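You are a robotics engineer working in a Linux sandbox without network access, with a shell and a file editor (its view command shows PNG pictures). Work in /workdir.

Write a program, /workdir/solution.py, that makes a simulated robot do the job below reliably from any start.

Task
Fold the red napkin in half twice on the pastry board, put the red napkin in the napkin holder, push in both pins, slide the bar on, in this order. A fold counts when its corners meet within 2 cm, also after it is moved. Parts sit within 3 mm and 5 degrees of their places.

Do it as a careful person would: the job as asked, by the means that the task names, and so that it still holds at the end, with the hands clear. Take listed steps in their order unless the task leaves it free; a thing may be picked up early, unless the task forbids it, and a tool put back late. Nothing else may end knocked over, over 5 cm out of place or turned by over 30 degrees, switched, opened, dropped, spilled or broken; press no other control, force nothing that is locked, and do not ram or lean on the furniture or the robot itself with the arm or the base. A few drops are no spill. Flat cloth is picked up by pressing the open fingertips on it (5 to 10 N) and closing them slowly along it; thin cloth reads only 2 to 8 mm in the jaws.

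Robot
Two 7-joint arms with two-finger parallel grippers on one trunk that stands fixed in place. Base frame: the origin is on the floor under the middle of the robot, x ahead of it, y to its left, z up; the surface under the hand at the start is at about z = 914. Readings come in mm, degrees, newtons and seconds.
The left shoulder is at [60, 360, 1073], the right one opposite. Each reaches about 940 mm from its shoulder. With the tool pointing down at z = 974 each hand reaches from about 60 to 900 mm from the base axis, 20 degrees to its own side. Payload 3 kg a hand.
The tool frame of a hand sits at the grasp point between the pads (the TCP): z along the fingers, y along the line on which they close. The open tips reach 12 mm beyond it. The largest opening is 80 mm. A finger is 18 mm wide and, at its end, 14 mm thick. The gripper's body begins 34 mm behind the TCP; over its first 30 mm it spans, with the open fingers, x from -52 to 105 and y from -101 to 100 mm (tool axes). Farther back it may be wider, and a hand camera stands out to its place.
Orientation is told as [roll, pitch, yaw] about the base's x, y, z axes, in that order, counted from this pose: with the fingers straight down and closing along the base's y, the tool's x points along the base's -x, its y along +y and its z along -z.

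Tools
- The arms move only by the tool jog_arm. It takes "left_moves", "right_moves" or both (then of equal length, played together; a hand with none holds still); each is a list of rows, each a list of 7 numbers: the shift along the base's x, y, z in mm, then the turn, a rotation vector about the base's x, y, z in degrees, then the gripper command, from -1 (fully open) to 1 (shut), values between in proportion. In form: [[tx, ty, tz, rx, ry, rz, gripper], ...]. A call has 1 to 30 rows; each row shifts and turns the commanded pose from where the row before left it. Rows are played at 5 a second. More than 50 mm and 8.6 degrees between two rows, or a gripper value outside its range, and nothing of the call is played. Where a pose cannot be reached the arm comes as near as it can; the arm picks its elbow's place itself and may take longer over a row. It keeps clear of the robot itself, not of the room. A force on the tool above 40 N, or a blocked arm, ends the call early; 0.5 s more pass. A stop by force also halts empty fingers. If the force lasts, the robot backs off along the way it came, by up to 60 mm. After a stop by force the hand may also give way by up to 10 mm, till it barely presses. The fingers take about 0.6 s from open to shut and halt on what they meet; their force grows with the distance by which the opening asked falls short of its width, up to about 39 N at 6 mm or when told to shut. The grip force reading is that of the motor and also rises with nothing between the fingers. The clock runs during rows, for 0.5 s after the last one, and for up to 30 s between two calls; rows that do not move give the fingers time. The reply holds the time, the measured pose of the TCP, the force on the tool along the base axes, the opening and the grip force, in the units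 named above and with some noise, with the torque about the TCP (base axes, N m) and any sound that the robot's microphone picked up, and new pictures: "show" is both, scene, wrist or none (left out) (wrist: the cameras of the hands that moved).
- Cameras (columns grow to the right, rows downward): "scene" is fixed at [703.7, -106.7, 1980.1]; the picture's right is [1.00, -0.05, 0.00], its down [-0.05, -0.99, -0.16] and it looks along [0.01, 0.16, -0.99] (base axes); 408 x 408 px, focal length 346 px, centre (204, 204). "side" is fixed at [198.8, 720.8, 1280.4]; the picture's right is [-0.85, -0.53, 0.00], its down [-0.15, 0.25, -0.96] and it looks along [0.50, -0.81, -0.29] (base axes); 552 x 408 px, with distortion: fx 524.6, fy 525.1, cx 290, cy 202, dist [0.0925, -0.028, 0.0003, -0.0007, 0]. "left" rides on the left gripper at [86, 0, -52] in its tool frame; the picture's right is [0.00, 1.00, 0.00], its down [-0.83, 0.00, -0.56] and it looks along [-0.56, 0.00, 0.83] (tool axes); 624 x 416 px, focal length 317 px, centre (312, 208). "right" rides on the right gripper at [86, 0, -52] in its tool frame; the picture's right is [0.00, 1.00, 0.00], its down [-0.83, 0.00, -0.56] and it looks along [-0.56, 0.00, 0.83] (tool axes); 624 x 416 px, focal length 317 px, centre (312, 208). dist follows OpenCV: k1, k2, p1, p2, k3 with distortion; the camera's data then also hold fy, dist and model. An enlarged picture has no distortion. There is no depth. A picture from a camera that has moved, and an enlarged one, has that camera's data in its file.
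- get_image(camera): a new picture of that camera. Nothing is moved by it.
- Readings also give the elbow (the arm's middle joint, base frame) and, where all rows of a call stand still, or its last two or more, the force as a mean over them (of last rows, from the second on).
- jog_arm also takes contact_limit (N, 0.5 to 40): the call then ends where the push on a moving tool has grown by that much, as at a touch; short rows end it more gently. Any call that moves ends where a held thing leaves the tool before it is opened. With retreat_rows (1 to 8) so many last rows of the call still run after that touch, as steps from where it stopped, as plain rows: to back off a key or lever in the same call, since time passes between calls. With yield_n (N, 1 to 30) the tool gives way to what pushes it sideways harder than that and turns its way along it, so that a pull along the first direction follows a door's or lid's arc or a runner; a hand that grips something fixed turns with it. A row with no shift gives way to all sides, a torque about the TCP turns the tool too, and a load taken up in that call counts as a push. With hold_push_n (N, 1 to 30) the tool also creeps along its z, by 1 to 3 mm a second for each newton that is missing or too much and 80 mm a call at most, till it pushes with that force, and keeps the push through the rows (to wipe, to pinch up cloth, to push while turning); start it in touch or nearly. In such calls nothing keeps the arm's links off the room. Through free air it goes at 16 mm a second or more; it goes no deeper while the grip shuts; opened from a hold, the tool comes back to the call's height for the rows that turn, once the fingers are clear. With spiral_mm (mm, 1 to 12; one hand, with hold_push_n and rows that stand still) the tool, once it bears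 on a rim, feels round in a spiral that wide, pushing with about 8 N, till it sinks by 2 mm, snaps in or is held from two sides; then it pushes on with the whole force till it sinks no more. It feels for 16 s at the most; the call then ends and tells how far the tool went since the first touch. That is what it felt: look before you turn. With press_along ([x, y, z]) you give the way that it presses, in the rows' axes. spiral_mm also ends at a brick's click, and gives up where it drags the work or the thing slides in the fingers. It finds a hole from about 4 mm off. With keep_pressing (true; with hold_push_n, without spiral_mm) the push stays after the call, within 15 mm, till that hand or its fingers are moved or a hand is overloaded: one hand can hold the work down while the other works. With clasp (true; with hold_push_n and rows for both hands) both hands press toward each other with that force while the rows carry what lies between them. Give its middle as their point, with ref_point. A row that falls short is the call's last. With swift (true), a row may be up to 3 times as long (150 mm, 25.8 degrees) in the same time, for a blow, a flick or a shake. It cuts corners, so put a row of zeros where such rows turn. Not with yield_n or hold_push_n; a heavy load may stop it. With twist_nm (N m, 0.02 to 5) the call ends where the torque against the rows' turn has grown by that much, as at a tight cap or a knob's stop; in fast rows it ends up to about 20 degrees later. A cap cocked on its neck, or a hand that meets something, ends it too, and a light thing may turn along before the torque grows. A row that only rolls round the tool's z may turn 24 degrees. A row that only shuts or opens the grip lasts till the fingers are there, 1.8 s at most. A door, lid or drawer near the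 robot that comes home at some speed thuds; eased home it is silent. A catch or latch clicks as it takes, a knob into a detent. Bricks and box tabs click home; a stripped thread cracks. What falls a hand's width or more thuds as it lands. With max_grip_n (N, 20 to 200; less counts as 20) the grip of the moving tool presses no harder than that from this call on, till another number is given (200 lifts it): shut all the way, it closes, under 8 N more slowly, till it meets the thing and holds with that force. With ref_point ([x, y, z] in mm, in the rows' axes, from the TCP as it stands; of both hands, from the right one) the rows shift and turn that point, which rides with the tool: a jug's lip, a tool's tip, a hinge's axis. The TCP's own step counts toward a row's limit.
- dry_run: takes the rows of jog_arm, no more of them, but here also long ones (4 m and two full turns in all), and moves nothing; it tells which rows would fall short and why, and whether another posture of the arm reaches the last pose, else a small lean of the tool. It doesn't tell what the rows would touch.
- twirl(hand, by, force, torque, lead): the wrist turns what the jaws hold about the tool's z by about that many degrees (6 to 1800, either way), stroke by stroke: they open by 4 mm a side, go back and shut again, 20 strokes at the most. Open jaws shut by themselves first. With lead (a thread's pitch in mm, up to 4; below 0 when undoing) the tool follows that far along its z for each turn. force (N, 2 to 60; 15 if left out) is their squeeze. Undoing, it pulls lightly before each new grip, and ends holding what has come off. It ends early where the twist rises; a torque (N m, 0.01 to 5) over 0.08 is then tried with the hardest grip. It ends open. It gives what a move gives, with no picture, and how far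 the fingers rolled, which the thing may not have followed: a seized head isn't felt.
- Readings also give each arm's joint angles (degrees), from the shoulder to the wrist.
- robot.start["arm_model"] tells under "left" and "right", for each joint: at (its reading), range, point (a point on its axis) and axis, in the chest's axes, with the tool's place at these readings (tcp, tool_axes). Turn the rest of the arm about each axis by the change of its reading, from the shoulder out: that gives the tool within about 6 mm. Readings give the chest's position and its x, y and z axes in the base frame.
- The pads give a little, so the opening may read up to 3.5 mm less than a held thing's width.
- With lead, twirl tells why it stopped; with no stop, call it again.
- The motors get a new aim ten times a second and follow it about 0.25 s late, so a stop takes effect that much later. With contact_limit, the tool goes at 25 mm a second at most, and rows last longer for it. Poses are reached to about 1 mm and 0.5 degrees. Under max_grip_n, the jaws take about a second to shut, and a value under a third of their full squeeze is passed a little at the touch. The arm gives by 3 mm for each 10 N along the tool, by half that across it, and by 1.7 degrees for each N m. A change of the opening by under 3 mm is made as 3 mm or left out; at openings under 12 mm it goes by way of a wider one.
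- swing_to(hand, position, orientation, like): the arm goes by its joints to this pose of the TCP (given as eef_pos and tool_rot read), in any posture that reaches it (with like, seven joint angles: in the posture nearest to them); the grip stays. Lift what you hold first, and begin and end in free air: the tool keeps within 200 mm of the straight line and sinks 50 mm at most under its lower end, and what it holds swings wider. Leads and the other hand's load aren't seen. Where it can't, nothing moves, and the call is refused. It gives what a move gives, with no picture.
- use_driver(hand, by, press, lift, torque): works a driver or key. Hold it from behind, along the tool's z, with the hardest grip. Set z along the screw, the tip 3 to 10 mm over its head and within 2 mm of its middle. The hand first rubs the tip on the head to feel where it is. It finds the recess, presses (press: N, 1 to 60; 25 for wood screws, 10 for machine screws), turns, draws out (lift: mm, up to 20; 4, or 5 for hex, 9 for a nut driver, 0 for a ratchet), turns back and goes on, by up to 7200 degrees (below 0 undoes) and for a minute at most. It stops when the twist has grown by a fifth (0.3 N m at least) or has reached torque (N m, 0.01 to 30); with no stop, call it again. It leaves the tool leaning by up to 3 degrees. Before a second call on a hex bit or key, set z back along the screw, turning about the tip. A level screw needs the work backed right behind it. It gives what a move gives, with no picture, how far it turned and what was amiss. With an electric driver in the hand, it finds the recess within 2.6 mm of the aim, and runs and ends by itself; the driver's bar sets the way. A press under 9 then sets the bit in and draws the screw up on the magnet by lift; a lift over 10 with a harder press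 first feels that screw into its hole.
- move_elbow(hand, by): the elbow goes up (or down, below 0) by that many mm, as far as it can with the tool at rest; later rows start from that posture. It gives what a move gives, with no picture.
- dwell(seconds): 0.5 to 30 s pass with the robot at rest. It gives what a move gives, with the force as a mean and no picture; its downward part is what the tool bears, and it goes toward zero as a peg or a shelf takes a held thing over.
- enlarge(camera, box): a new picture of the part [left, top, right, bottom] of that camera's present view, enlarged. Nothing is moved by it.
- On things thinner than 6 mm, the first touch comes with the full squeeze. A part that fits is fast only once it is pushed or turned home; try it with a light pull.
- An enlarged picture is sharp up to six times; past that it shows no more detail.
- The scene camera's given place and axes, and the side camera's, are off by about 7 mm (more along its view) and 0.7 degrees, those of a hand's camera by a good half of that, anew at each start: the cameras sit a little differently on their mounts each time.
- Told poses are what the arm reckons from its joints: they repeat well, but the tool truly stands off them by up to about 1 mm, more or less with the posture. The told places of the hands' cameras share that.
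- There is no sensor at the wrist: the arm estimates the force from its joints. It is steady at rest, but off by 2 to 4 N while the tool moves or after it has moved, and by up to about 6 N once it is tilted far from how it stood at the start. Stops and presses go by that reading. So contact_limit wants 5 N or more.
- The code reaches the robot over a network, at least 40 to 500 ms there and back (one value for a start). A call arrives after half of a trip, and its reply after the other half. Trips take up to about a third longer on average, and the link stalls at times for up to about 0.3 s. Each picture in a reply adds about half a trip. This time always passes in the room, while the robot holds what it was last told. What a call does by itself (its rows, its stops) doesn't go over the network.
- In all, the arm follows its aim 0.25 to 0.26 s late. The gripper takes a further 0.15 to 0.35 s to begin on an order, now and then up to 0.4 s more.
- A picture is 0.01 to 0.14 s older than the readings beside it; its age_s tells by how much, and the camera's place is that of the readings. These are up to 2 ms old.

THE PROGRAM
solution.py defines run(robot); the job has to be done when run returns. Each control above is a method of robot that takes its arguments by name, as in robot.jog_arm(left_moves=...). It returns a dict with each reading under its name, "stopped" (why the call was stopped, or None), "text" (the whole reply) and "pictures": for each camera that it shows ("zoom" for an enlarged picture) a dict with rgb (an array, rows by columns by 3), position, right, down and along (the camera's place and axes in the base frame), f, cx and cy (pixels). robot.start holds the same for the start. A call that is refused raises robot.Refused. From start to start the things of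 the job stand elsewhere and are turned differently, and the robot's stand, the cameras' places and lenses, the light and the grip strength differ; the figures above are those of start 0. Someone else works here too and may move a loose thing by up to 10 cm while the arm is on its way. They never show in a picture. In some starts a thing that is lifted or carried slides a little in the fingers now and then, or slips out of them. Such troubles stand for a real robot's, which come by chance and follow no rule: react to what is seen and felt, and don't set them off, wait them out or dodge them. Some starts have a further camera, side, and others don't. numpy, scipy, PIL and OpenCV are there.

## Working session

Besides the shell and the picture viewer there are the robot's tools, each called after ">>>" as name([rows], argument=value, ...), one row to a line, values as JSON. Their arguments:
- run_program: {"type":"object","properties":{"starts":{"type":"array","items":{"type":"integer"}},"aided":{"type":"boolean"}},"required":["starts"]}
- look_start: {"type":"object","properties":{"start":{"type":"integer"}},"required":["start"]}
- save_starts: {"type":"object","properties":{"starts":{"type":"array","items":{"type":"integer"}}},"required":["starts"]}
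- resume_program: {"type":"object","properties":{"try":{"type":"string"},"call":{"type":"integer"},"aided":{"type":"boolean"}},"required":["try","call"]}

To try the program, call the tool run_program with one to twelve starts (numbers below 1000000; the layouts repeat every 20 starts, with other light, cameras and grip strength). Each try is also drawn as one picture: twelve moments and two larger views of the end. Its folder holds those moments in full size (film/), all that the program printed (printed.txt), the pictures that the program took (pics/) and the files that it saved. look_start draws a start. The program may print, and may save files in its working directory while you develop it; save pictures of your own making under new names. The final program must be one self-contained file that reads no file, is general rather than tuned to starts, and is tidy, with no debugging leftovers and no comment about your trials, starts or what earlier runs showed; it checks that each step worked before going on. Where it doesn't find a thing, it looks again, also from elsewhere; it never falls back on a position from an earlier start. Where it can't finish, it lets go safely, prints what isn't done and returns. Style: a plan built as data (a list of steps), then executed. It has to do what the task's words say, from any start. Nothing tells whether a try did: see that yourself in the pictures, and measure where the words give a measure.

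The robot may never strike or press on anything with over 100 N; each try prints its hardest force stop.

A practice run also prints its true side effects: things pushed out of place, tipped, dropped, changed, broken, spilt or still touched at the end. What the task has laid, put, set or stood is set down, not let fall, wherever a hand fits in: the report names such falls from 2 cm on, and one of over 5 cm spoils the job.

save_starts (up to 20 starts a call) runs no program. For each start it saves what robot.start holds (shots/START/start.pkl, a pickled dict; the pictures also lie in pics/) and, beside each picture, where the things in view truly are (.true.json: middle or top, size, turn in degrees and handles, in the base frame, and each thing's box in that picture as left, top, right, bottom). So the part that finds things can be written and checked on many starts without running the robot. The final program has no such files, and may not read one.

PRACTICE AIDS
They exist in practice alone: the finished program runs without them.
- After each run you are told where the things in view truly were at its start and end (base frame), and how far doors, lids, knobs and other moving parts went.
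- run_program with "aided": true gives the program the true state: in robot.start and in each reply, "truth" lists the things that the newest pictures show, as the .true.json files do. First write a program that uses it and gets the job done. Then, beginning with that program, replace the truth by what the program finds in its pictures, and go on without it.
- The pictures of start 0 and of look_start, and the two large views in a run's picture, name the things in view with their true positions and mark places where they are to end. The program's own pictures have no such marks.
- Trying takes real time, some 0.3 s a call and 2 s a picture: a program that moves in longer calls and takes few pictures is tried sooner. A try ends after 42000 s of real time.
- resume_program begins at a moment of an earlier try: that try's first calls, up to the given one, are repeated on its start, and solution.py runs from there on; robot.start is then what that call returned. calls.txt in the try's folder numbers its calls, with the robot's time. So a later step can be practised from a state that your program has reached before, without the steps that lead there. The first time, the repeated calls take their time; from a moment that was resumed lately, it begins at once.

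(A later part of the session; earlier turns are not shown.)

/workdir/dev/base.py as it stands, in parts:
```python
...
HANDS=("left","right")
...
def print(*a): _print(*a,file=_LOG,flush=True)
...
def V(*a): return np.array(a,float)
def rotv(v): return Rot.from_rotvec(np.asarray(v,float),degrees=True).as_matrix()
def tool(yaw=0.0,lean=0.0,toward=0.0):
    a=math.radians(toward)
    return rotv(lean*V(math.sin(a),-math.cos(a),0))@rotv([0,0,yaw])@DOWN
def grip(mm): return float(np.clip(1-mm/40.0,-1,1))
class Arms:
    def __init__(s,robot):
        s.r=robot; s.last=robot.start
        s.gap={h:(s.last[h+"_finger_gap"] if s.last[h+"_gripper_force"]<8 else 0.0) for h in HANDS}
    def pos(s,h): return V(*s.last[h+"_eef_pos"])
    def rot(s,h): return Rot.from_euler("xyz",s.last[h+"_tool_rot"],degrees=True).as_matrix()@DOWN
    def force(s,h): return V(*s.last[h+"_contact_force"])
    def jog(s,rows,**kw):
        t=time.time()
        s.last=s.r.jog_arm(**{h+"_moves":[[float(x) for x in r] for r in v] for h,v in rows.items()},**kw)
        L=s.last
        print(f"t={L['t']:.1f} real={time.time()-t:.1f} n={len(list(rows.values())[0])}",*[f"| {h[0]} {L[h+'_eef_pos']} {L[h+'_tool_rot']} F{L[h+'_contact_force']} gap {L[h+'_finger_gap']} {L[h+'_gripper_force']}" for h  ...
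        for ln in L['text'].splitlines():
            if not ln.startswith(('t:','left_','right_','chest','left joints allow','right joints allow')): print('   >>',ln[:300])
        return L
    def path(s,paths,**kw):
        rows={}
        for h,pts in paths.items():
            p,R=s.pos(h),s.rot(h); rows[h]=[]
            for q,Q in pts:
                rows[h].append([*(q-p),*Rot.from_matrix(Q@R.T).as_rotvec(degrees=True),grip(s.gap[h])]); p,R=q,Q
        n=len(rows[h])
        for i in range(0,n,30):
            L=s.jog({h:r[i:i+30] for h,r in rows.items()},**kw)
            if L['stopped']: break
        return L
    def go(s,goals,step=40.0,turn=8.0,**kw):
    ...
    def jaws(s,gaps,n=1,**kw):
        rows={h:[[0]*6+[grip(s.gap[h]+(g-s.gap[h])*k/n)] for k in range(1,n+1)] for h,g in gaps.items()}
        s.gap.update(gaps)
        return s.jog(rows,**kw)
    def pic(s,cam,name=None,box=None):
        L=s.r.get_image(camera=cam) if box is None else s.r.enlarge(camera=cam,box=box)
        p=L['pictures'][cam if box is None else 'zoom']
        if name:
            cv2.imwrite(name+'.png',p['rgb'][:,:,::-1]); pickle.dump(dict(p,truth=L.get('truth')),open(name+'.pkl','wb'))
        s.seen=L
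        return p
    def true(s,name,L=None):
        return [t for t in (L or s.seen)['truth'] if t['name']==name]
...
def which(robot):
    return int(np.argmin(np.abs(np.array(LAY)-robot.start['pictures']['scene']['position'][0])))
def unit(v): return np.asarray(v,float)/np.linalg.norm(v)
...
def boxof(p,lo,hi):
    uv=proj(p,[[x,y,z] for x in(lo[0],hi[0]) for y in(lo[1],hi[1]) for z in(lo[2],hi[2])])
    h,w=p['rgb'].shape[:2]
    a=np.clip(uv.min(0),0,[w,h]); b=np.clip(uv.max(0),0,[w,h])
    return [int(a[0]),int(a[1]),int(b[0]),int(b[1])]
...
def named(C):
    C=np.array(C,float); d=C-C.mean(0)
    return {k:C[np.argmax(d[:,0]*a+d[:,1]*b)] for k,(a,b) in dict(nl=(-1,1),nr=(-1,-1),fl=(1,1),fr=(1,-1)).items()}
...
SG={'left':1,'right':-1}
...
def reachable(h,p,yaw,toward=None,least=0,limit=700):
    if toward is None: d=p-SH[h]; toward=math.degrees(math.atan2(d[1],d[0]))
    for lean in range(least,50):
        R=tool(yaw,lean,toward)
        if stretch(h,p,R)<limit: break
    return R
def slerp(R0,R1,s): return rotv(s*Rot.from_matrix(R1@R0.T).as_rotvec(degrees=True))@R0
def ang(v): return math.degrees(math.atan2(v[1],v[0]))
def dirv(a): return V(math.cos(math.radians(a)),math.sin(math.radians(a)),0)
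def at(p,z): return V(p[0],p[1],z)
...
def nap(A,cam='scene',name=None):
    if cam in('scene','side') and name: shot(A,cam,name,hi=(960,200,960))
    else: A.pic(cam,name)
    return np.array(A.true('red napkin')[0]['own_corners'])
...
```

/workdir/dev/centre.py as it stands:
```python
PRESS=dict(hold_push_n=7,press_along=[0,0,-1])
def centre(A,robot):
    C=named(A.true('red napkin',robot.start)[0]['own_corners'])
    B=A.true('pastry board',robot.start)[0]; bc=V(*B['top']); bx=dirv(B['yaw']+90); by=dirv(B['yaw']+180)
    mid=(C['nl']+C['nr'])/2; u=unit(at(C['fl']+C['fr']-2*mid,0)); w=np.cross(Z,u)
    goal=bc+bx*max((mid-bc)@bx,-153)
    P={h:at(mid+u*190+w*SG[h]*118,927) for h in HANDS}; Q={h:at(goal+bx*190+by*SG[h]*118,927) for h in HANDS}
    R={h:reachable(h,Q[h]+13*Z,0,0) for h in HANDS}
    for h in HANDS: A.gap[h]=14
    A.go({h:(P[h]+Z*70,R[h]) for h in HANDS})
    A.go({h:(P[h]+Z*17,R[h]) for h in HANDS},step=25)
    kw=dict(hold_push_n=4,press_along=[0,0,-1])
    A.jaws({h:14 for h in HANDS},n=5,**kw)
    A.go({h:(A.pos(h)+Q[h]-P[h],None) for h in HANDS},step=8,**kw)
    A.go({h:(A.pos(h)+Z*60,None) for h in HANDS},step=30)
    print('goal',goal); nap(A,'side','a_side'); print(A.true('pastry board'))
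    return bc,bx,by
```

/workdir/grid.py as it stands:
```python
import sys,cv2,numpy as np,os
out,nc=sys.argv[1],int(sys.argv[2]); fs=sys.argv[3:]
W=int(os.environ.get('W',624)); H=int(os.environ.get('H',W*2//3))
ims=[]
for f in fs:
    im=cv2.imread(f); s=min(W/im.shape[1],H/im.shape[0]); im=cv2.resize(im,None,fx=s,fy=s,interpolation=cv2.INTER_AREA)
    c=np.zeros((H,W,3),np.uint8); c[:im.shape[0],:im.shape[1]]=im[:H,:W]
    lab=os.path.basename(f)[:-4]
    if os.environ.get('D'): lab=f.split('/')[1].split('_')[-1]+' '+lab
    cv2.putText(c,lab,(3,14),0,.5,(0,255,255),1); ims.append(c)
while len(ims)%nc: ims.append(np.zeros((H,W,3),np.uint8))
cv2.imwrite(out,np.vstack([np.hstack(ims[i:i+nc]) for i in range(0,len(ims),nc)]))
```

View /workdir/v/g.png

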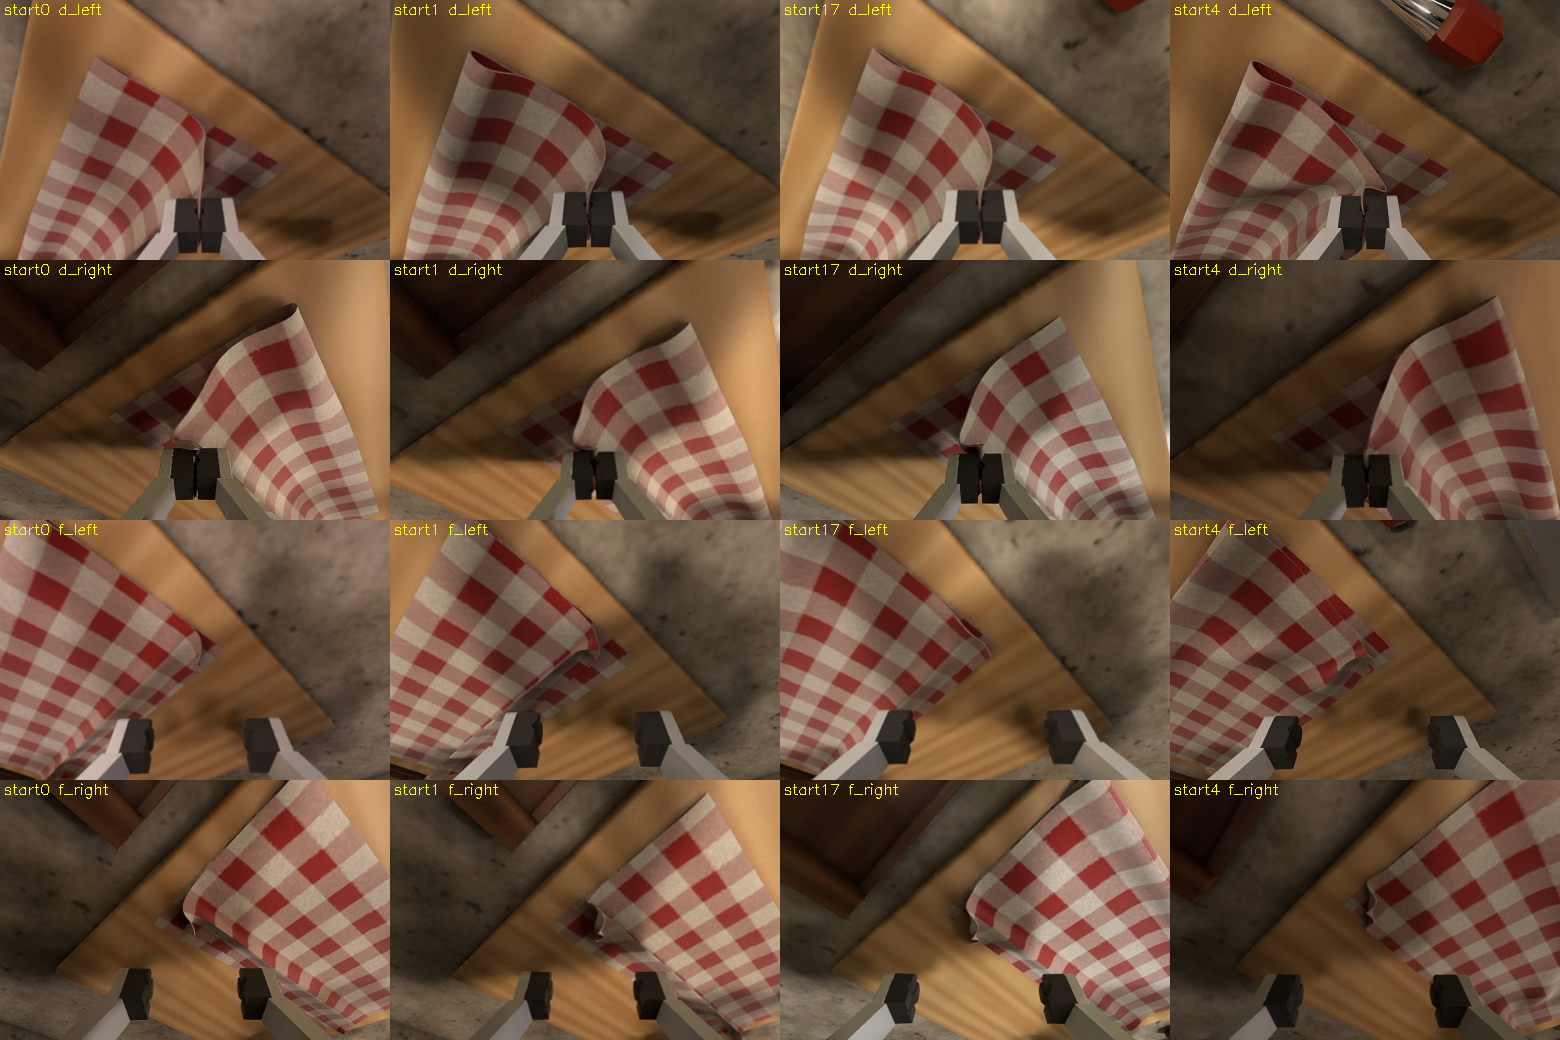

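```bash
cd /workdir && sed -n 20,32p runs/010_start17/calls.txt; grep -B3 "NAP f_side" runs/010_start17/log.txt | cut -c1-200
sed -i "s/'left joints allow','right joints allow'/'left joints allow','right joints allow','stops so far','hardest press'/" dev/base.py
cat > dev/e9.py <<'E'
def close(A,h,X,name,r=45):
    p=A.pic(h); X=V(*X)
    A.pic(h,name,boxof(p,X-[r,r,0],X+[r,r,20])); O=np.array(A.true('red napkin')[0]['own_corners']); print('RES',name,O.tolist(),O[0]-O[3],O[1]-O[2]); return O
def run(robot):
    A=Arms(robot); print(time.time())
    A.last=robot.dwell(seconds=.5)
    c=V(763,-135,928); d=dirv(-45); h='right'
    close(A,h,c,'a')
    A.gap={'left':20,'right':6}
    R=tool(-45)
    A.go({'left':(V(690,130,990),tool(-90,20,-90)),h:(c-d*65+Z*60,R)})
    A.go({'left':(V(690,110,948),None),h:(c-d*65+Z*17,R)},step=25)
    A.jaws({'left':20,h:6},n=5,hold_push_n=6,press_along=[0,0,-1])
    z=A.pos(h)[2]
    A.jog({h:[[0,0,6,0,0,0,grip(6)]]})
    A.go({h:(at(c-d*65,z+2),R)})
    A.go({h:(at(c+d*20,z+2),R)},step=8)
    A.go({h:(at(c,z+50),R)},step=25)
    close(A,h,c,'b')
    for k,ins in enumerate((26,10)):
        A.go({h:(at(c-d*ins,z+30),R)},step=25)
        A.go({h:(at(c-d*ins,z-3),R)},step=10)
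        A.jaws({h:6},n=8)
        A.go({h:(at(c-d*ins,z+50),R)},step=25)
        close(A,h,c,'c%d'%k)
    print(time.time())
E
python3 - <<'E'
s=open('/workdir/dev/base.py').read()
s=s.replace("s.r=robot; s.last=robot.start\n","s.r=robot; s.last=robot.start if 'left_eef_pos' in robot.start else robot.dwell(seconds=.5)\n")
open('/workdir/dev/base.py','w').write(s)
E
sed -i '/A.last=robot.dwell/d' dev/e9.py
cat dev/base.py dev/e9.py > solution.py
```

```text
20 29.1 s get_image
21 29.4 s enlarge
22 31.3 s jog_arm
23 31.5 s enlarge
24 33.2 s jog_arm
25 34.7 s jog_arm
26 34.8 s get_image
27 35.1 s get_image
28 35.3 s enlarge
29 37.5 s jog_arm
30 38.6 s jog_arm
31 40.2 s jog_arm
32 43.3 s jog_arm
  NAP e_side [[730.0, 142.0, 934.0], [731.0, -112.0, 936.0], [762.0, -134.0, 927.0], [744.0, 162.0, 927.0]] 945.0 0.47
t=33.2 real=13.6 n=1 | l [727.9, 143.1, 947.8] [0.2, 0.0, -43.9] F[0.0, -0.9, 0.6] gap 64.1 0.1 | r [732.6, -113.3, 947.7] [0.1, -0.4, 46.3] F[-0.1, -0.4, 1.2] gap 64.4 0.2 
t=34.7 real=3.2 n=4 | l [735.7, 150.8, 1007.5] [0.2, 0.0, -43.9] F[1.6, 0.5, -1.4] gap 64.1 0.0 | r [741.1, -121.1, 1008.1] [0.1, -0.3, 46.3] F[0.3, -1.2, -1.4] gap 64.4 0.0 
  NAP f_side [[748.0, 154.0, 934.0], [753.0, -113.0, 950.0], [763.0, -135.0, 927.0], [743.0, 161.0, 927.0]] 950.0 0.49
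```

>>> resume_program(try="010_start17", call=26, aided=true)

```text
start 17: the program ran to its end; ended at 61 s after 23 calls; force stops 0; side effects: check napkin is still touched; picture: runs/011_start17/film.png
truly, at the start (base frame, mm): red napkin middle [758.0, 42.0, 927.0], its own corners [[606.0, 182.0, 927.0], [612.0, -99.0, 927.0], [908.0, -103.0, 927.0], [904.0, 191.0, 927.0]], 98% lying open; pastry board top [742.0, 14.0, 926.0], turned -91.0 degrees; napkin holder top [690.0, -300.0, 922.0], turned 0.0 degrees; weight bar middle [728.0, 302.0, 923.0], turned 1.0 degrees; brass pin middle [608.0, 382.0, 946.0], turned -66.0 degrees; brass pin middle [654.0, 402.0, 946.0], turned -66.0 degrees; bottle stopper middle [661.0, 253.0, 924.0], turned -174.0 degrees; pin block middle [631.0, 392.0, 924.0], turned 24.0 degrees; napkin holder middle [690.0, -300.0, 927.0], turned 0.0 degrees; pastry board middle [742.0, 14.0, 920.0], turned -91.0 degrees
truly, at the end (base frame, mm): red napkin middle [690.0, 9.0, 928.0], its own corners [[749.0, 157.0, 930.0], [777.0, -127.0, 932.0], [764.0, -134.0, 927.0], [743.0, 161.0, 927.0]], 51% lying open; pastry board top [742.0, 14.0, 926.0], turned -91.0 degrees; napkin holder top [690.0, -300.0, 922.0], turned 0.0 degrees; weight bar middle [728.0, 302.0, 923.0], turned 1.0 degrees; brass pin middle [608.0, 382.0, 946.0], turned -66.0 degrees; brass pin middle [654.0, 402.0, 946.0], turned -66.0 degrees; pastry board middle [742.0, 14.0, 920.0], turned -91.0 degrees; bottle stopper middle [661.0, 253.0, 924.0], turned -174.0 degrees; towel drawer middle [737.0, 172.0, 787.0], slid to 0.0 (shut 0.0, open 380.0); napkin holder middle [690.0, -300.0, 927.0], turned 0.0 degrees; cutlery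 drawer middle [736.0, -255.0, 786.0], slid to 0.0 (shut 0.0, open 380.0); pin block middle [631.0, 392.0, 924.0], turned 24.0 degrees; wrap drawer middle [740.0, 527.0, 789.0], slid to 0.0 (shut 0.0, open 380.0)
truly, parts that move: towel drawer slides from 0 (shut) to 380 (open) mm: 0 at the start, 0 to 0 on the way, 0 at the end; cutlery drawer slides from 0 (shut) to 380 (open) mm: 0 at the start, 0 to 0 on the way, 0 at the end; wrap drawer slides from 0 (shut) to 380 (open) mm: 0 at the start, 0 to 0 on the way, 0 at the end
```

```bash
cd /workdir; d=$(ls -d runs/* | tail -1); cat $d/log.txt | sed 's/\.0\b//g' | cut -c1-220; W=600 python3 grid.py v/g.png 2 $d/{a,b,c0,c1}.png
```

```text
1798712873.0023909
RES a [[748, 154, 934], [753, -113, 950], [763, -135, 927], [743, 161, 927]] [ 5. -7.  7.] [-10.  22.  23.]
t=38.5 real=7.5 n=12 | l [690.2, 130, 989.9] [0, -19.8, -89.8] F[0, -1.4, -0.8] gap 20.2 0 | r [716.5, -88.5, 987.4] [-0.1, 0.4, -45.4] F[-1.4, -0.8, 0.6] gap 7 0 
t=39.6 real=4.7 n=2 | l [689.7, 110.1, 947.6] [0, -19.8, -89.7] F[-0.5, 0.5, 0.6] gap 20.2 0.1 | r [716.7, -89, 945.2] [-0.1, -0.2, -44.7] F[-0.6, -1.3, 1.3] gap 7 0.1 
t=42.1 real=28.3 n=5 | l [690.4, 110.2, 942.2] [0.1, -19.8, -89.7] F[-2.1, -1, 7.3] gap 20.2 0.6 | r [716.7, -89.1, 939.8] [0, -0.3, -44.7] F[0.3, 0, 3.3] gap 5.9 0 
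t=43 real=11.7 n=1 | r [717, -89.1, 944.3] [0, -0.3, -44.7] F[-0.3, 0.2, 0.2] gap 6 0.1 
t=43.9 real=9.9 n=1 | r [716.7, -89.1, 942.3] [0.3, 0.1, -45.2] F[-0.6, -0.7, 1.2] gap 6 0.1 
t=46.7 real=29.4 n=11 | r [777.6, -149.8, 941.8] [-0.4, 0, -45.1] F[0.7, 0.1, 0.9] gap 6 0 
t=48 real=14.3 n=3 | r [762.1, -134.9, 989.9] [0.1, -0.4, -44.6] F[-0.8, -0.5, 1.6] gap 6 0.1 
RES b [[749, 157, 930], [774, -125, 929], [764, -134, 927], [743, 161, 927]] [ 6. -4.  3.] [10.  9.  2.]
t=49.5 real=12.5 n=2 | r [745.3, -116.4, 969.7] [0, 0.3, -45.2] F[-1, -0.1, 0.4] gap 6 0 
t=51 real=16.7 n=4 | r [745.1, -117.2, 940.2] [0.1, 0.2, -45.1] F[0.5, -0.6, 6] gap 6 0.1 
t=53.3 real=28.3 n=8 | r [745.1, -117.2, 940.2] [0.1, 0.2, -45.1] F[0.7, -0.5, 6] gap 6 0.1 
t=54.3 real=13.1 n=2 | r [744, -116.7, 986.9] [-0.2, -0.2, -45.2] F[1.2, -0.3, 0.5] gap 6 0 
RES c0 [[749, 157, 930], [774, -125, 930], [764, -134, 927], [743, 161, 927]] [ 6. -4.  3.] [10.  9.  3.]
t=55.9 real=13.3 n=1 | r [756.3, -128.3, 970.2] [0.1, 0.2, -44.7] F[0.6, -0.2, 0.7] gap 6 0.1 
t=57.3 real=15.2 n=4 | r [755.8, -127.2, 940.1] [0, -0.3, -45.2] F[-1.2, -1.5, 6.9] gap 6 0.1 
t=59.6 real=23.1 n=8 | r [755.8, -127.2, 940.1] [0, -0.3, -45.2] F[-1.1, -1.2, 6.8] gap 6 0 
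t=60.6 real=13.2 n=2 | r [756, -128.3, 985.6] [0.1, 0.1, -44.9] F[-0.3, -0.5, -0.7] gap 6 0.1 
RES c1 [[749, 157, 930], [777, -127, 932], [764, -134, 927], [743, 161, 927]] [ 6. -4.  3.] [13.  7.  5.]
1798713135.6509397
```

View /workdir/v/g.png

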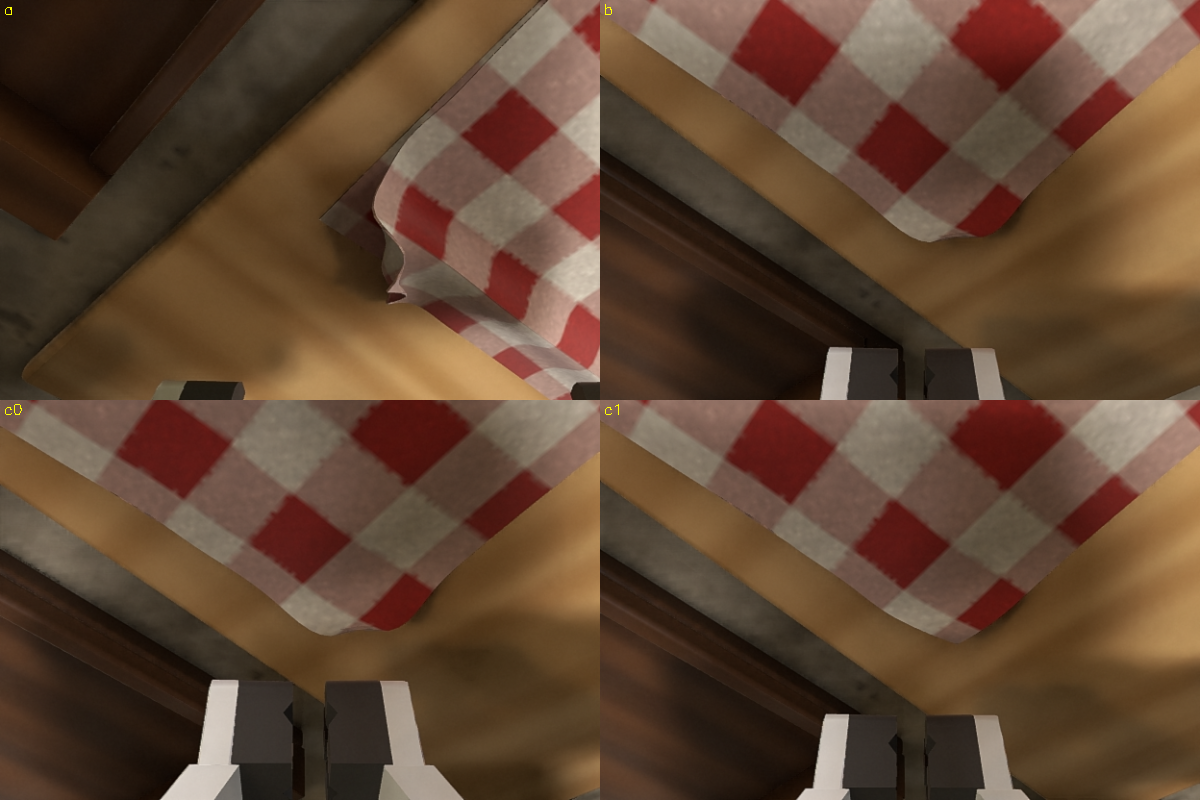

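```bash
cd /workdir && python3 - <<'E'
s=open('dev/base.py').read()
s=s.replace("""    def pos(s,h)""","""        s.cmd={h:(s.pos(h),s.rot(h)) for h in HANDS}; s.loose=set()
    def pos(s,h)""")
s=s.replace("""        L=s.last
""","""        L=s.last
        for h,v in rows.items():
            p,R=s.cmd[h]
            for r in v: p=p+r[:3]; R=rotv(r[3:6])@R
            if L['stopped'] or 'out of reach' in L['text']: p,R=s.pos(h),s.rot(h)
            elif 'hold_push_n' in kw: p=V(p[0],p[1],s.pos(h)[2]-.45*kw['hold_push_n']); s.loose.add(h)
            elif h in s.loose and p[2]>s.cmd[h][0][2]+4: p=V(p[0],p[1],s.pos(h)[2]); s.loose.discard(h)
            if np.linalg.norm(p-s.pos(h))>6: print('   >> OFF',h,(p-s.pos(h)).round(1)); p,R=s.pos(h),s.rot(h)
            s.cmd[h]=(p,R)
""")
s=s.replace("p,R=s.pos(h),s.rot(h); rows[h]=[]","p,R=s.cmd[h]; rows[h]=[]").replace("""            p,R=s.pos(h),s.rot(h)
            Q=R if""","""            p,R=s.cmd[h]
            Q=R if""")
open('dev/base.py','w').write(s)
E
cat > dev/e10.py <<'E'
def line(A,way,R1,step=16):
    paths={}
    h0=list(way)[0]; P0=[A.cmd[h0][0]]+list(way[h0]); ns=[max(1,math.ceil(np.linalg.norm(b-a)/step)) for a,b in zip(P0,P0[1:])]
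    for h in way:
        P=[A.cmd[h][0]]+list(way[h]); pts=[a+(b-a)*k/n for a,b,n in zip(P,P[1:],ns) for k in range(1,n+1)]
        paths[h]=[(p,slerp(A.cmd[h][1],R1[h],(k+1)/len(pts))) for k,p in enumerate(pts)]
    return A.path(paths)
def edge(l,r):
    w=unit(at(l-r,0)); return at((l+r)/2,938),np.cross(w,Z),w
def press(A,hs,F,n=5): A.jaws({h:A.gap[h] for h in hs},n=n,hold_push_n=F,press_along=[0,0,-1])
def stroke(A,h,d,L,lift=2):
    p=A.pos(h); R=A.cmd[h][1]
    A.go({h:(p+Z*4,R)})
    A.path({h:[(p+Z*lift+d*s,R) for s in np.linspace(0,L,math.ceil(L/9)+1)]+[(p+d*L+Z*z,R) for z in(20,50)]})
def fold1(A,bc,bx,by):
    C=named(A.true('red napkin')[0]['own_corners'])
    P={};R0={}; a0=ang(bx)
    for h in HANDS:
        sg=SG[h]; P[h]=at(C['n'+h[0]]+bx*10-by*sg*10,927); R0[h]=tool(a0-135*sg,1.2,-45*sg); A.gap[h]=44
    A.go({h:(P[h]+Z*80+bx*60,tool(-70*SG[h])) for h in HANDS})
    A.go({h:(P[h]+Z*70,R0[h]) for h in HANDS})
    A.pic('left','b_left'); A.pic('right','b_right')
    A.go({h:(P[h]+Z*16,R0[h]) for h in HANDS},step=25)
    press(A,HANDS,7)
    A.go({h:(A.cmd[h][0]-by*SG[h]*7,None) for h in HANDS},step=3,**PRESS)
    for h in HANDS: A.gap[h]=0
    A.jaws({h:0 for h in HANDS},n=2)
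    half=np.linalg.norm(A.pos('left')-A.pos('right'))/2-1
    A.go({h:(A.pos(h)+Z*15-by*SG[h]*1,None) for h in HANDS},step=10)
    far=bc+bx*(-175+175)
    if far[0]<750: far=far+bx*(750-far[0])
    A.go({h:(at(far-bx*258+by*SG[h]*half,995),None) for h in HANDS},step=18)
    O=nap(A,'side','c_side'); m,u,w=edge(O[3],O[2])
    line(A,{h:[m-u*d+w*SG[h]*half+Z*z for d,z in((160,115),(130,110),(75,58))] for h in HANDS},{h:reachable(h,m+w*SG[h]*half,ang(u)-55*SG[h]) for h in HANDS})
    A.pic('left','d_left');A.pic('right','d_right'); O=nap(A,'side','d_side'); m,u,w=edge(O[3],O[2]); G={}
    for h in HANDS:
        q=m-u*26+w*SG[h]*half+Z*10; G[h]=(q,reachable(h,q,ang(u)-45*SG[h],ang(u)-45*SG[h]))
    A.go(G,step=12)
    nap(A,'side','e_side')
    A.jaws({h:50 for h in HANDS})
    A.go({h:(A.pos(h)+Z*55+u*8+w*SG[h]*8,None) for h in HANDS},step=20)
    O=nap(A,'side','f_side'); m,u,w=edge(O[3],O[2]); D={}; G={}
    for h,c in zip(HANDS,(O[3],O[2])):
        D[h]=unit(u+w*SG[h]); A.gap[h]=13
        G[h]=(at(c,944)-D[h]*70,reachable(h,at(c,942)+D[h]*22,ang(u)-135*SG[h],ang(D[h]),limit=708))
    A.go({h:(p+Z*40,R) for h,(p,R) in G.items()}); A.go(G,step=20); press(A,HANDS,6)
    stroke(A,'right',D['right'],92); A.pic('right','g_right')
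    p,R=G['right']; line(A,{'right':[p+Z*25,p]},{'right':R},step=30); press(A,['right'],6)
    stroke(A,'left',D['left'],92); A.pic('left','g_left')
    A.go({'right':(p+Z*70,R)})
    O=nap(A,'side','g_side'); print('RES1',O[0]-O[3],O[1]-O[2])
    return O
def turn(A,O,bc,bx,by):
    m,u,w=edge(O[3],O[2]); c=at(m-u*73,928); a0=ang(u); da=ang(by)-a0; g=at(bc,928); h='left'
    R=rotv([0,0,-da])@reachable(h,g+Z*13,a0+da-90,a0+da-90); A.gap[h]=80
    A.go({h:(c+Z*60,R),'right':(V(600,-260,1060),tool(100))})
    A.go({h:(c+Z*17,R)},step=25); F0=A.force(h)[2]
    press(A,[h],8+F0); print('torque',A.last['left_wrist_torque'])
    N=14; z=A.cmd[h][0][2]
    A.path({h:[(at(c+(g-c)*min(1,k/N/.6),z),rotv([0,0,da*k/N])@R) for k in range(1,N+1)]},hold_push_n=8+F0,press_along=[0,0,-1]); print('torque',A.last['left_wrist_torque'])
    A.go({h:(A.pos(h)+Z*60,None)},step=30)
    O=nap(A,'side','h_side'); print('RES2',O[0]-O[3],O[1]-O[2],ang(O[2]-O[3])-ang(bx),A.true('pastry board')[0]['top'])
    return O
def pinch(A,h,p,R,op,F,slide=V(0,0,0)):
    A.gap[h]=op
    A.go({h:(p+Z*60,R)})
    A.pic(h,'i_'+h)
    A.go({h:(p+Z*17,R)},step=25)
    press(A,[h],F)
    if slide.any(): A.go({h:(A.cmd[h][0]+slide,None)},step=3,**PRESS)
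    A.gap[h]=0
    A.jaws({h:0},n=2)
def fold2(A,O,bc,bx,by):
    u=unit(at(O[2]-O[3],0)); w=np.cross(Z,u); a0=ang(u)
    nl=(O[0]+O[3])/2; nr=nl-w*146
    A.go({'left':(at(nl+w*20,1000),tool(-120)),'right':(at(nr-w*100,1010),tool(135))})
    p=at(nl+u*11-w*11,928)
    pinch(A,'left',p,tool(a0-135,2.2,a0-45),48,7)
    A.go({'left':(at(p-w*8,954),tool(a0-100,20,a0-100))},step=10)
    O1=nap(A,'side','i_side'); print('RES3',A.last['left_finger_gap'],(O1[0]-A.pos('left')).round(),(O1[3]-A.pos('left')).round())
    p=at(nr+u*(11+(O1[2]-O[2])@u)+w*(11+5),928)
    pinch(A,'right',p,tool(a0+135,2.2,a0+45),48,7,w*7)
    A.go({'right':(at(A.pos('right')+w*2,954),tool(a0+100,20,a0+100))},step=10)
    half=np.linalg.norm(A.pos('left')-A.pos('right'))/2; print('half',half)
    far=bc+bx*(-175+170)
    if far[0]<750: far=far+bx*(750-far[0])
    A.go({h:(at(far-bx*258+by*SG[h]*half,995),None) for h in HANDS},step=18)
    O=nap(A,'side','j_side'); m=at(O[2]-by*73,938); u=bx; w=by; a0=ang(u)
    line(A,{h:[m-u*d+w*SG[h]*half+Z*z for d,z in((160,118),(130,113),(75,62))] for h in HANDS},{h:tool(a0-72*SG[h],20,a0-72*SG[h]) for h in HANDS})
    A.pic('left','k_left');A.pic('right','k_right'); O=nap(A,'side','k_side'); m=at((O[1]+O[2])/2-by*73,938)
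    A.go({h:(m-u*26+w*SG[h]*half+Z*16,tool(a0-65*SG[h],20,a0-65*SG[h])) for h in HANDS},step=12); nap(A,'side','l_side')
    A.jaws({h:50 for h in HANDS})
    A.go({h:(A.pos(h)+Z*55+u*8+w*SG[h]*12,None) for h in HANDS},step=20)
    A.pic('left','m_left');A.pic('right','m_right'); O=nap(A,'side','m_side')
    c=at((O[1]+O[2])/2-w*73-u*73,947)
    for h,o in(HANDS,HANDS[::-1]):
        d=unit(u+w*SG[h]); A.gap={h:13,o:13}
        A.go({k:(c+Z*60+w*SG[k]*110,None) for k in HANDS})
        G={h:(c+d*40,reachable(h,c+d*125,a0-135*SG[h],ang(d),limit=708)),o:(c-d*62+Z*3,tool(ang(d),22,ang(d)))}
        A.go({k:(p+Z*45,R) for k,(p,R) in G.items()}); A.go(G,step=20); press(A,HANDS,6)
        stroke(A,h,d,85,2.5); A.pic(h,'n_'+h); A.go({o:(G[o][0]+Z*50,None)},step=25)
    O=nap(A,'side','n_side')
    print('RES4',(O-O.mean(0)).round().tolist())
    return O
def run(robot):
    A=Arms(robot); A.cams=robot.start['pictures']; s=which(robot); print('start',s,time.time())
    fr=centre(A,robot)
    O=fold1(A,*fr)
    O=turn(A,O,*fr)
    O=fold2(A,O,*fr)
    A.go({'left':(V(600,280,1080),tool(-60)),'right':(at(O.mean(0)-V(40,73,0),1080),tool(60))}); A.pic('right','o_right')
    print(time.time())
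E
cat dev/base.py dev/centre.py dev/e10.py > solution.py
```

```text
(no output)
```

>>> run_program(starts=[0,1,4,17], aided=true)

```text
start 0: the program ran to its end; ended at 132 s after 92 calls; force stops 0; side effects: none; picture: runs/012_start0/film.png
truly, at the start (base frame, mm): red napkin middle [755.0, 17.0, 927.0], its own corners [[606.0, 157.0, 915.0], [612.0, -124.0, 915.0], [905.0, -128.0, 927.0], [900.0, 166.0, 927.0]], 97% lying open; pastry board top [809.0, 14.0, 926.0], turned -89.0 degrees; napkin holder top [690.0, -300.0, 922.0], turned 0.0 degrees; weight bar middle [666.0, 314.0, 923.0], turned -3.0 degrees; brass pin middle [647.0, 370.0, 946.0], turned -92.0 degrees; brass pin middle [697.0, 368.0, 946.0], turned -92.0 degrees; bottle stopper middle [661.0, 253.0, 924.0], turned -174.0 degrees; pin block middle [672.0, 369.0, 924.0], turned -2.0 degrees; napkin holder middle [690.0, -300.0, 927.0], turned 0.0 degrees
truly, at the end (base frame, mm): red napkin middle [725.0, 7.0, 928.0], its own corners [[804.0, 80.0, 928.0], [780.0, 80.0, 929.0], [775.0, 81.0, 927.0], [788.0, 77.0, 931.0]], 28% lying open; pastry board top [821.0, 7.0, 926.0], turned -88.0 degrees; napkin holder top [690.0, -300.0, 922.0], turned 0.0 degrees; weight bar middle [666.0, 314.0, 923.0], turned -3.0 degrees; brass pin middle [647.0, 370.0, 946.0], turned -92.0 degrees; brass pin middle [697.0, 368.0, 946.0], turned -92.0 degrees; bottle stopper middle [661.0, 253.0, 924.0], turned -174.0 degrees; pastry board middle [821.0, 7.0, 920.0], turned -88.0 degrees; pin block middle [672.0, 369.0, 924.0], turned -2.0 degrees; towel drawer middle [737.0, 172.0, 787.0], slid to 0.0 (shut 0.0, open 380.0); napkin holder middle [690.0, -300.0,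 927.0], turned 0.0 degrees; cutlery drawer middle [736.0, -255.0, 786.0], slid to 0.0 (shut 0.0, open 380.0)
truly, parts that move: towel drawer slides from 0 (shut) to 380 (open) mm: 0 at the start, 0 to 0 on the way, 0 at the end; cutlery drawer slides from 0 (shut) to 380 (open) mm: 0 at the start, 0 to 0 on the way, 0 at the end; wrap drawer slides from 0 (shut) to 380 (open) mm: 0 at the start, 0 to 0 on the way, 0 at the end

start 1: the program ran to its end; ended at 129 s after 92 calls; force stops 0; side effects: none; picture: runs/012_start1/film.png
truly, at the start (base frame, mm): red napkin middle [717.0, -49.0, 925.0], its own corners [[574.0, 99.0, 915.0], [568.0, -184.0, 915.0], [860.0, -200.0, 927.0], [869.0, 93.0, 927.0]], 97% lying open; pastry board top [807.0, -32.0, 926.0], turned -87.0 degrees; napkin holder top [690.0, -350.0, 922.0], turned 0.0 degrees; weight bar middle [697.0, 271.0, 923.0], turned 7.0 degrees; brass pin middle [674.0, 372.0, 946.0], turned -110.0 degrees; brass pin middle [721.0, 354.0, 946.0], turned -110.0 degrees; bottle stopper middle [661.0, 204.0, 924.0], turned -174.0 degrees; pin block middle [697.0, 363.0, 924.0], turned -20.0 degrees; napkin holder middle [690.0, -350.0, 927.0], turned 0.0 degrees; pastry board middle [807.0, -32.0, 920.0], turned -87.0 degrees; cutlery drawer middle [736.0, -305.0, 786.0], slid to 0.0 (shut 0.0, open 380.0)
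truly, at the end (base frame, mm): red napkin middle [727.0, -40.0, 929.0], its own corners [[803.0, 31.0, 927.0], [784.0, 27.0, 931.0], [793.0, 28.0, 927.0], [778.0, 4.0, 941.0]], 27% lying open; pastry board top [824.0, -23.0, 926.0], turned -88.0 degrees; napkin holder top [690.0, -350.0, 922.0], turned 0.0 degrees; weight bar middle [697.0, 271.0, 923.0], turned 7.0 degrees; brass pin middle [674.0, 372.0, 946.0], turned -110.0 degrees; brass pin middle [721.0, 354.0, 946.0], turned -110.0 degrees; pastry board middle [824.0, -23.0, 920.0], turned -88.0 degrees; bottle stopper middle [661.0, 204.0, 924.0], turned -174.0 degrees; pin block middle [697.0, 363.0, 924.0], turned -20.0 degrees; towel drawer middle [737.0, 122.0, 787.0], slid to 0.0 (shut 0.0, open 380.0); napkin holder middle [690.0, -350.0, 927.0], turned 0.0 degrees; wrap drawer middle [740.0, 477.0, 789.0], slid to 0.0 (shut 0.0, open 380.0); cutlery drawer middle [736.0, -305.0, 786.0], slid to 0.0 (shut 0.0, open 380.0); tea towel middle [960.0, 452.0, 917.0], its own corners [[793.0, 566.0, 915.0], [795.0, 561.0, 917.0], [802.0, 562.0, 918.0], [806.0, 562.0, 920.0]], 27% lying open
truly, parts that move: cutlery drawer slides from 0 (shut) to 380 (open) mm: 0 at the start, 0 to 0 on the way, 0 at the end; towel drawer slides from 0 (shut) to 380 (open) mm: 0 at the start, 0 to 0 on the way, 0 at the end; wrap drawer slides from 0 (shut) to 380 (open) mm: 0 at the start, 0 to 0 on the way, 0 at the end

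start 4: the program ran to its end; ended at 148 s after 92 calls; force stops 0; side effects: none; picture: runs/012_start4/film.png
truly, at the start (base frame, mm): red napkin middle [714.0, 8.0, 928.0], its own corners [[561.0, 148.0, 927.0], [568.0, -133.0, 927.0], [864.0, -136.0, 926.0], [859.0, 158.0, 927.0]], 98% lying open; pastry board top [716.0, 43.0, 926.0], turned -91.0 degrees; napkin holder top [690.0, -300.0, 922.0], turned 0.0 degrees; weight bar middle [689.0, 304.0, 923.0], turned 2.0 degrees; brass pin middle [613.0, 409.0, 946.0], turned -127.0 degrees; brass pin middle [654.0, 379.0, 946.0], turned -127.0 degrees; bottle stopper middle [661.0, 253.0, 924.0], turned -174.0 degrees; pin block middle [634.0, 394.0, 924.0], turned -37.0 degrees; napkin holder middle [690.0, -300.0, 927.0], turned 0.0 degrees; pastry board middle [716.0, 43.0, 920.0], turned -91.0 degrees
truly, at the end (base frame, mm): red napkin middle [677.0, 40.0, 929.0], its own corners [[760.0, 102.0, 927.0], [740.0, 102.0, 929.0], [747.0, 105.0, 927.0], [740.0, 85.0, 932.0]], 28% lying open; pastry board top [726.0, 36.0, 926.0], turned -90.0 degrees; napkin holder top [690.0, -300.0, 922.0], turned 0.0 degrees; weight bar middle [689.0, 304.0, 923.0], turned 2.0 degrees; brass pin middle [613.0, 409.0, 946.0], turned -127.0 degrees; brass pin middle [654.0, 379.0, 946.0], turned -127.0 degrees; pastry board middle [726.0, 36.0, 920.0], turned -90.0 degrees; bottle stopper middle [661.0, 253.0, 924.0], turned -174.0 degrees; pin block middle [634.0, 394.0, 924.0], turned -37.0 degrees; towel drawer middle [737.0, 172.0, 787.0], slid to 0.0 (shut 0.0, open 380.0); napkin holder middle [690.0, -300.0, 927.0], turned 0.0 degrees; wrap drawer middle [740.0, 527.0, 789.0],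 slid to 0.0 (shut 0.0, open 380.0); cutlery drawer middle [736.0, -255.0, 786.0], slid to 0.0 (shut 0.0, open 380.0)
truly, parts that move: towel drawer slides from 0 (shut) to 380 (open) mm: 0 at the start, 0 to 0 on the way, 0 at the end; cutlery drawer slides from 0 (shut) to 380 (open) mm: 0 at the start, 0 to 0 on the way, 0 at the end; wrap drawer slides from 0 (shut) to 380 (open) mm: 0 at the start, 0 to 0 on the way, 0 at the end

start 17: the program ran to its end; ended at 131 s after 92 calls; force stops 0; side effects: none; picture: runs/012_start17/film.png
truly, at the start (base frame, mm): red napkin middle [758.0, 42.0, 927.0], its own corners [[606.0, 182.0, 927.0], [612.0, -99.0, 927.0], [908.0, -103.0, 927.0], [904.0, 191.0, 927.0]], 98% lying open; pastry board top [742.0, 14.0, 926.0], turned -91.0 degrees; napkin holder top [690.0, -300.0, 922.0], turned 0.0 degrees; weight bar middle [728.0, 302.0, 923.0], turned 1.0 degrees; brass pin middle [608.0, 382.0, 946.0], turned -66.0 degrees; brass pin middle [654.0, 402.0, 946.0], turned -66.0 degrees; bottle stopper middle [661.0, 253.0, 924.0], turned -174.0 degrees; pin block middle [631.0, 392.0, 924.0], turned 24.0 degrees; napkin holder middle [690.0, -300.0, 927.0], turned 0.0 degrees; pastry board middle [742.0, 14.0, 920.0], turned -91.0 degrees
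truly, at the end (base frame, mm): red napkin middle [674.0, 32.0, 929.0], its own corners [[750.0, 111.0, 928.0], [734.0, 109.0, 927.0], [742.0, 81.0, 927.0], [736.0, 89.0, 940.0]], 30% lying open; pastry board top [763.0, 13.0, 926.0], turned -93.0 degrees; napkin holder top [690.0, -300.0, 922.0], turned 0.0 degrees; weight bar middle [728.0, 302.0, 923.0], turned 1.0 degrees; brass pin middle [608.0, 382.0, 946.0], turned -66.0 degrees; brass pin middle [654.0, 402.0, 946.0], turned -66.0 degrees; bottle stopper middle [661.0, 253.0, 924.0], turned -174.0 degrees; pastry board middle [763.0, 13.0, 920.0], turned -93.0 degrees; pin block middle [631.0, 392.0, 924.0], turned 24.0 degrees; towel drawer middle [737.0, 172.0, 787.0], slid to 0.0 (shut 0.0, open 380.0); napkin holder middle [690.0, -300.0, 927.0], turned 0.0 degrees; wrap drawer middle [740.0, 527.0, 789.0], slid to 0.0 (shut 0.0, open 380.0); cutlery drawer middle [736.0, -255.0, 786.0], slid to 0.0 (shut 0.0, open 380.0)
truly, parts that move: towel drawer slides from 0 (shut) to 380 (open) mm: 0 at the start, 0 to 0 on the way, 0 at the end; cutlery drawer slides from 0 (shut) to 380 (open) mm: 0 at the start, 0 to 0 on the way, 0 at the end; wrap drawer slides from 0 (shut) to 380 (open) mm: 0 at the start, 0 to 0 on the way, 0 at the end
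```

```bash
cd /workdir; for d in runs/012_*; do echo $d; grep -E "NAP [c-n]_|RES|>>|half" $d/log.txt | sed 's/\.0\b//g;s/_side//;s/, /,/g' | cut -c1-220; done; D=1 W=390 H=290 python3 grid.py v/g.png 4 $(for k in g_side k_side m_side o_right; do ls runs/012_start{0,1,4,17}/${k}.png; done)
```

```text
runs/012_start0
  NAP c [[550,142,994],[554,-118,986],[812,-130,927],[802,165,927]] 997 0.92
  NAP d [[725,148,995],[738,-112,988],[818,-131,927],[798,164,927]] 998 0.52
  NAP e [[770,147,947],[793,-112,940],[820,-130,927],[798,167,927]] 950 0.51
  NAP f [[792,158,934],[804,-117,937],[819,-130,927],[799,167,927]] 937 0.51
  NAP g [[796,159,931],[818,-127,937],[824,-131,927],[800,165,927]] 937 0.51
RES1 [-4. -6.  4.] [-6.  4. 10.]
  NAP h [[671,88,931],[953,78,937],[958,83,927],[665,92,927]] 937 0.5
RES2 [ 6. -4.  4.] [-5. -5. 10.] -2.759385422261964 [809,14,926]
  NAP i [[679,79,961],[930,89,937],[935,94,927],[676,68,946]] 961 0.48
RES3 2.4 [2. 7. 8.] [-2. -4. -7.]
half 52.58029573899333
  NAP j [[546,71,1003],[782,74,937],[787,80,927],[543,60,988]] 1006 0.43
  NAP k [[709,67,1007],[778,75,937],[783,81,927],[712,56,992]] 1011 0.24
  NAP l [[750,66,961],[778,75,937],[783,81,927],[755,55,946]] 966 0.24
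  NAP m [[786,71,958],[779,75,937],[783,81,927],[769,58,952]] 958 0.25
  NAP n [[804,80,928],[780,80,929],[775,81,927],[788,77,931]] 939 0.28
RES4 [[17,0,-1],[-7,0,0],[-12,2,-2],[1,-2,2]]
   >> right hand out of reach,approached as far as the arm can: row 10 (row 10: the arm is stretched; short by 8 mm and 4 degrees)
runs/012_start1
  NAP c [[541,83,982],[555,-174,981],[818,-177,927],[794,118,927]] 993 0.92
  NAP d [[721,93,983],[741,-162,983],[833,-177,927],[783,115,927]] 997 0.51
  NAP e [[760,91,935],[804,-161,934],[855,-176,927],[786,108,927]] 947 0.5
  NAP f [[779,101,939],[817,-154,942],[855,-176,927],[785,109,927]] 943 0.51
  NAP g [[786,107,931],[845,-166,942],[855,-177,927],[787,111,927]] 942 0.51
RES1 [-1. -4.  4.] [-10.  11.  15.]
  NAP h [[666,39,931],[941,31,942],[954,38,927],[662,41,927]] 942 0.5
RES2 [ 4. -2.  4.] [-13.  -7.  15.] -3.5886345585415675 [807,-32,926]
  NAP i [[676,28,966],[929,33,942],[943,39,927],[673,15,942]] 966 0.48
RES3 2.3 [ 2.  7. 12.] [ -1.  -6. -12.]
half 49.9812214736695
  NAP j [[543,11,1006],[779,21,942],[792,28,927],[540,-2,982]] 1016 0.43
  NAP k [[715,8,1012],[779,21,942],[793,28,927],[720,-5,988]] 1019 0.26
  NAP l [[758,7,965],[779,20,943],[793,28,927],[764,-6,941]] 973 0.24
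  NAP m [[802,30,927],[784,26,932],[793,28,927],[777,-1,942]] 955 0.27
   >> left hand out of reach,approached as far as the arm can: row 10 (row 10: the arm would meet the other arm; short by 9 mm and 8 degrees)
   >> left hand out of reach,approached as far as the arm can: row 2 (row 2: the arm would meet the other arm; short by 13 mm and 2 degrees)
  NAP n [[803,31,927],[784,27,931],[793,28,927],[778,4,941]] 944 0.27
RES4 [[14,8,-4],[-6,4,-0],[4,6,-4],[-12,-18,10]]
runs/012_start17
  NAP c [[494,147,982],[489,-110,982],[748,-131,927],[749,164,927]] 995 0.92
  NAP d [[674,144,983],[672,-110,984],[750,-131,927],[749,164,927]] 996 0.51
  NAP e [[723,144,934],[723,-110,935],[749,-132,927],[752,165,927]] 946 0.46
  NAP f [[754,143,940],[750,-117,948],[751,-134,927],[753,162,927]] 948 0.5
  NAP g [[767,153,935],[767,-130,934],[751,-134,927],[753,162,927]] 939 0.53
RES1 [14. -9.  8.] [16.  4.  7.]
  NAP h [[610,107,936],[891,96,934],[895,79,927],[601,93,927]] 939 0.53
RES2 [ 9. 14.  9.] [-4. 17.  7.] -1.7263109939062655 [742,14,926]
  NAP i [[614,73,963],[869,108,934],[879,81,927],[612,68,945]] 966 0.51
RES3 2.1 [-2. -8.  9.] [ -4. -13.  -9.]
half 52.72705662181419
  NAP j [[491,63,1003],[731,107,934],[742,82,927],[490,58,986]] 1007 0.47
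  NAP k [[669,56,1007],[731,107,934],[742,82,927],[671,51,990]] 1012 0.29
  NAP l [[714,67,961],[732,108,934],[742,82,927],[715,62,944]] 967 0.27
  NAP m [[749,107,931],[733,109,928],[742,82,927],[727,73,936]] 947 0.29
  NAP n [[750,111,928],[734,109,927],[742,81,927],[736,89,940]] 942 0.3
RES4 [[10,14,-2],[-6,12,-4],[2,-16,-4],[-4,-8,10]]
runs/012_start4
  NAP c [[494,176,982],[489,-83,983],[749,-106,927],[751,190,927]] 994 0.93
  NAP d [[677,171,983],[675,-86,983],[765,-107,927],[742,188,927]] 994 0.51
  NAP e [[718,166,934],[739,-90,935],[766,-107,927],[733,188,927]] 946 0.5
  NAP f [[728,163,946],[741,-89,942],[765,-107,927],[738,187,927]] 946 0.51
  NAP g [[739,179,938],[758,-103,938],[765,-107,927],[738,188,927]] 938 0.51
RES1 [ 1. -9. 11.] [-7.  4. 11.]
  NAP h [[581,123,938],[861,100,938],[867,107,927],[573,124,927]] 938 0.51
RES2 [ 8. -1. 11.] [-6. -7. 11.] -2.3093362760633225 [716,43,926]
  NAP i [[587,107,965],[841,106,938],[849,111,927],[585,98,946]] 965 0.48
RES3 1.7 [ 1.  4. 11.] [-1. -5. -8.]
half 51.13003031487464
  NAP j [[493,101,1005],[737,99,938],[746,105,927],[490,92,987]] 1018 0.45
  NAP k [[668,87,1011],[738,99,938],[747,105,927],[671,78,992]] 1021 0.26
  NAP l [[713,83,965],[738,99,938],[747,105,927],[717,75,946]] 974 0.25
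  NAP m [[758,101,927],[740,101,932],[747,105,927],[733,77,932]] 950 0.28
  NAP n [[760,102,927],[740,102,929],[747,105,927],[740,85,932]] 945 0.28
RES4 [[13,4,-2],[-7,4,0],[0,6,-2],[-7,-14,3]]
```

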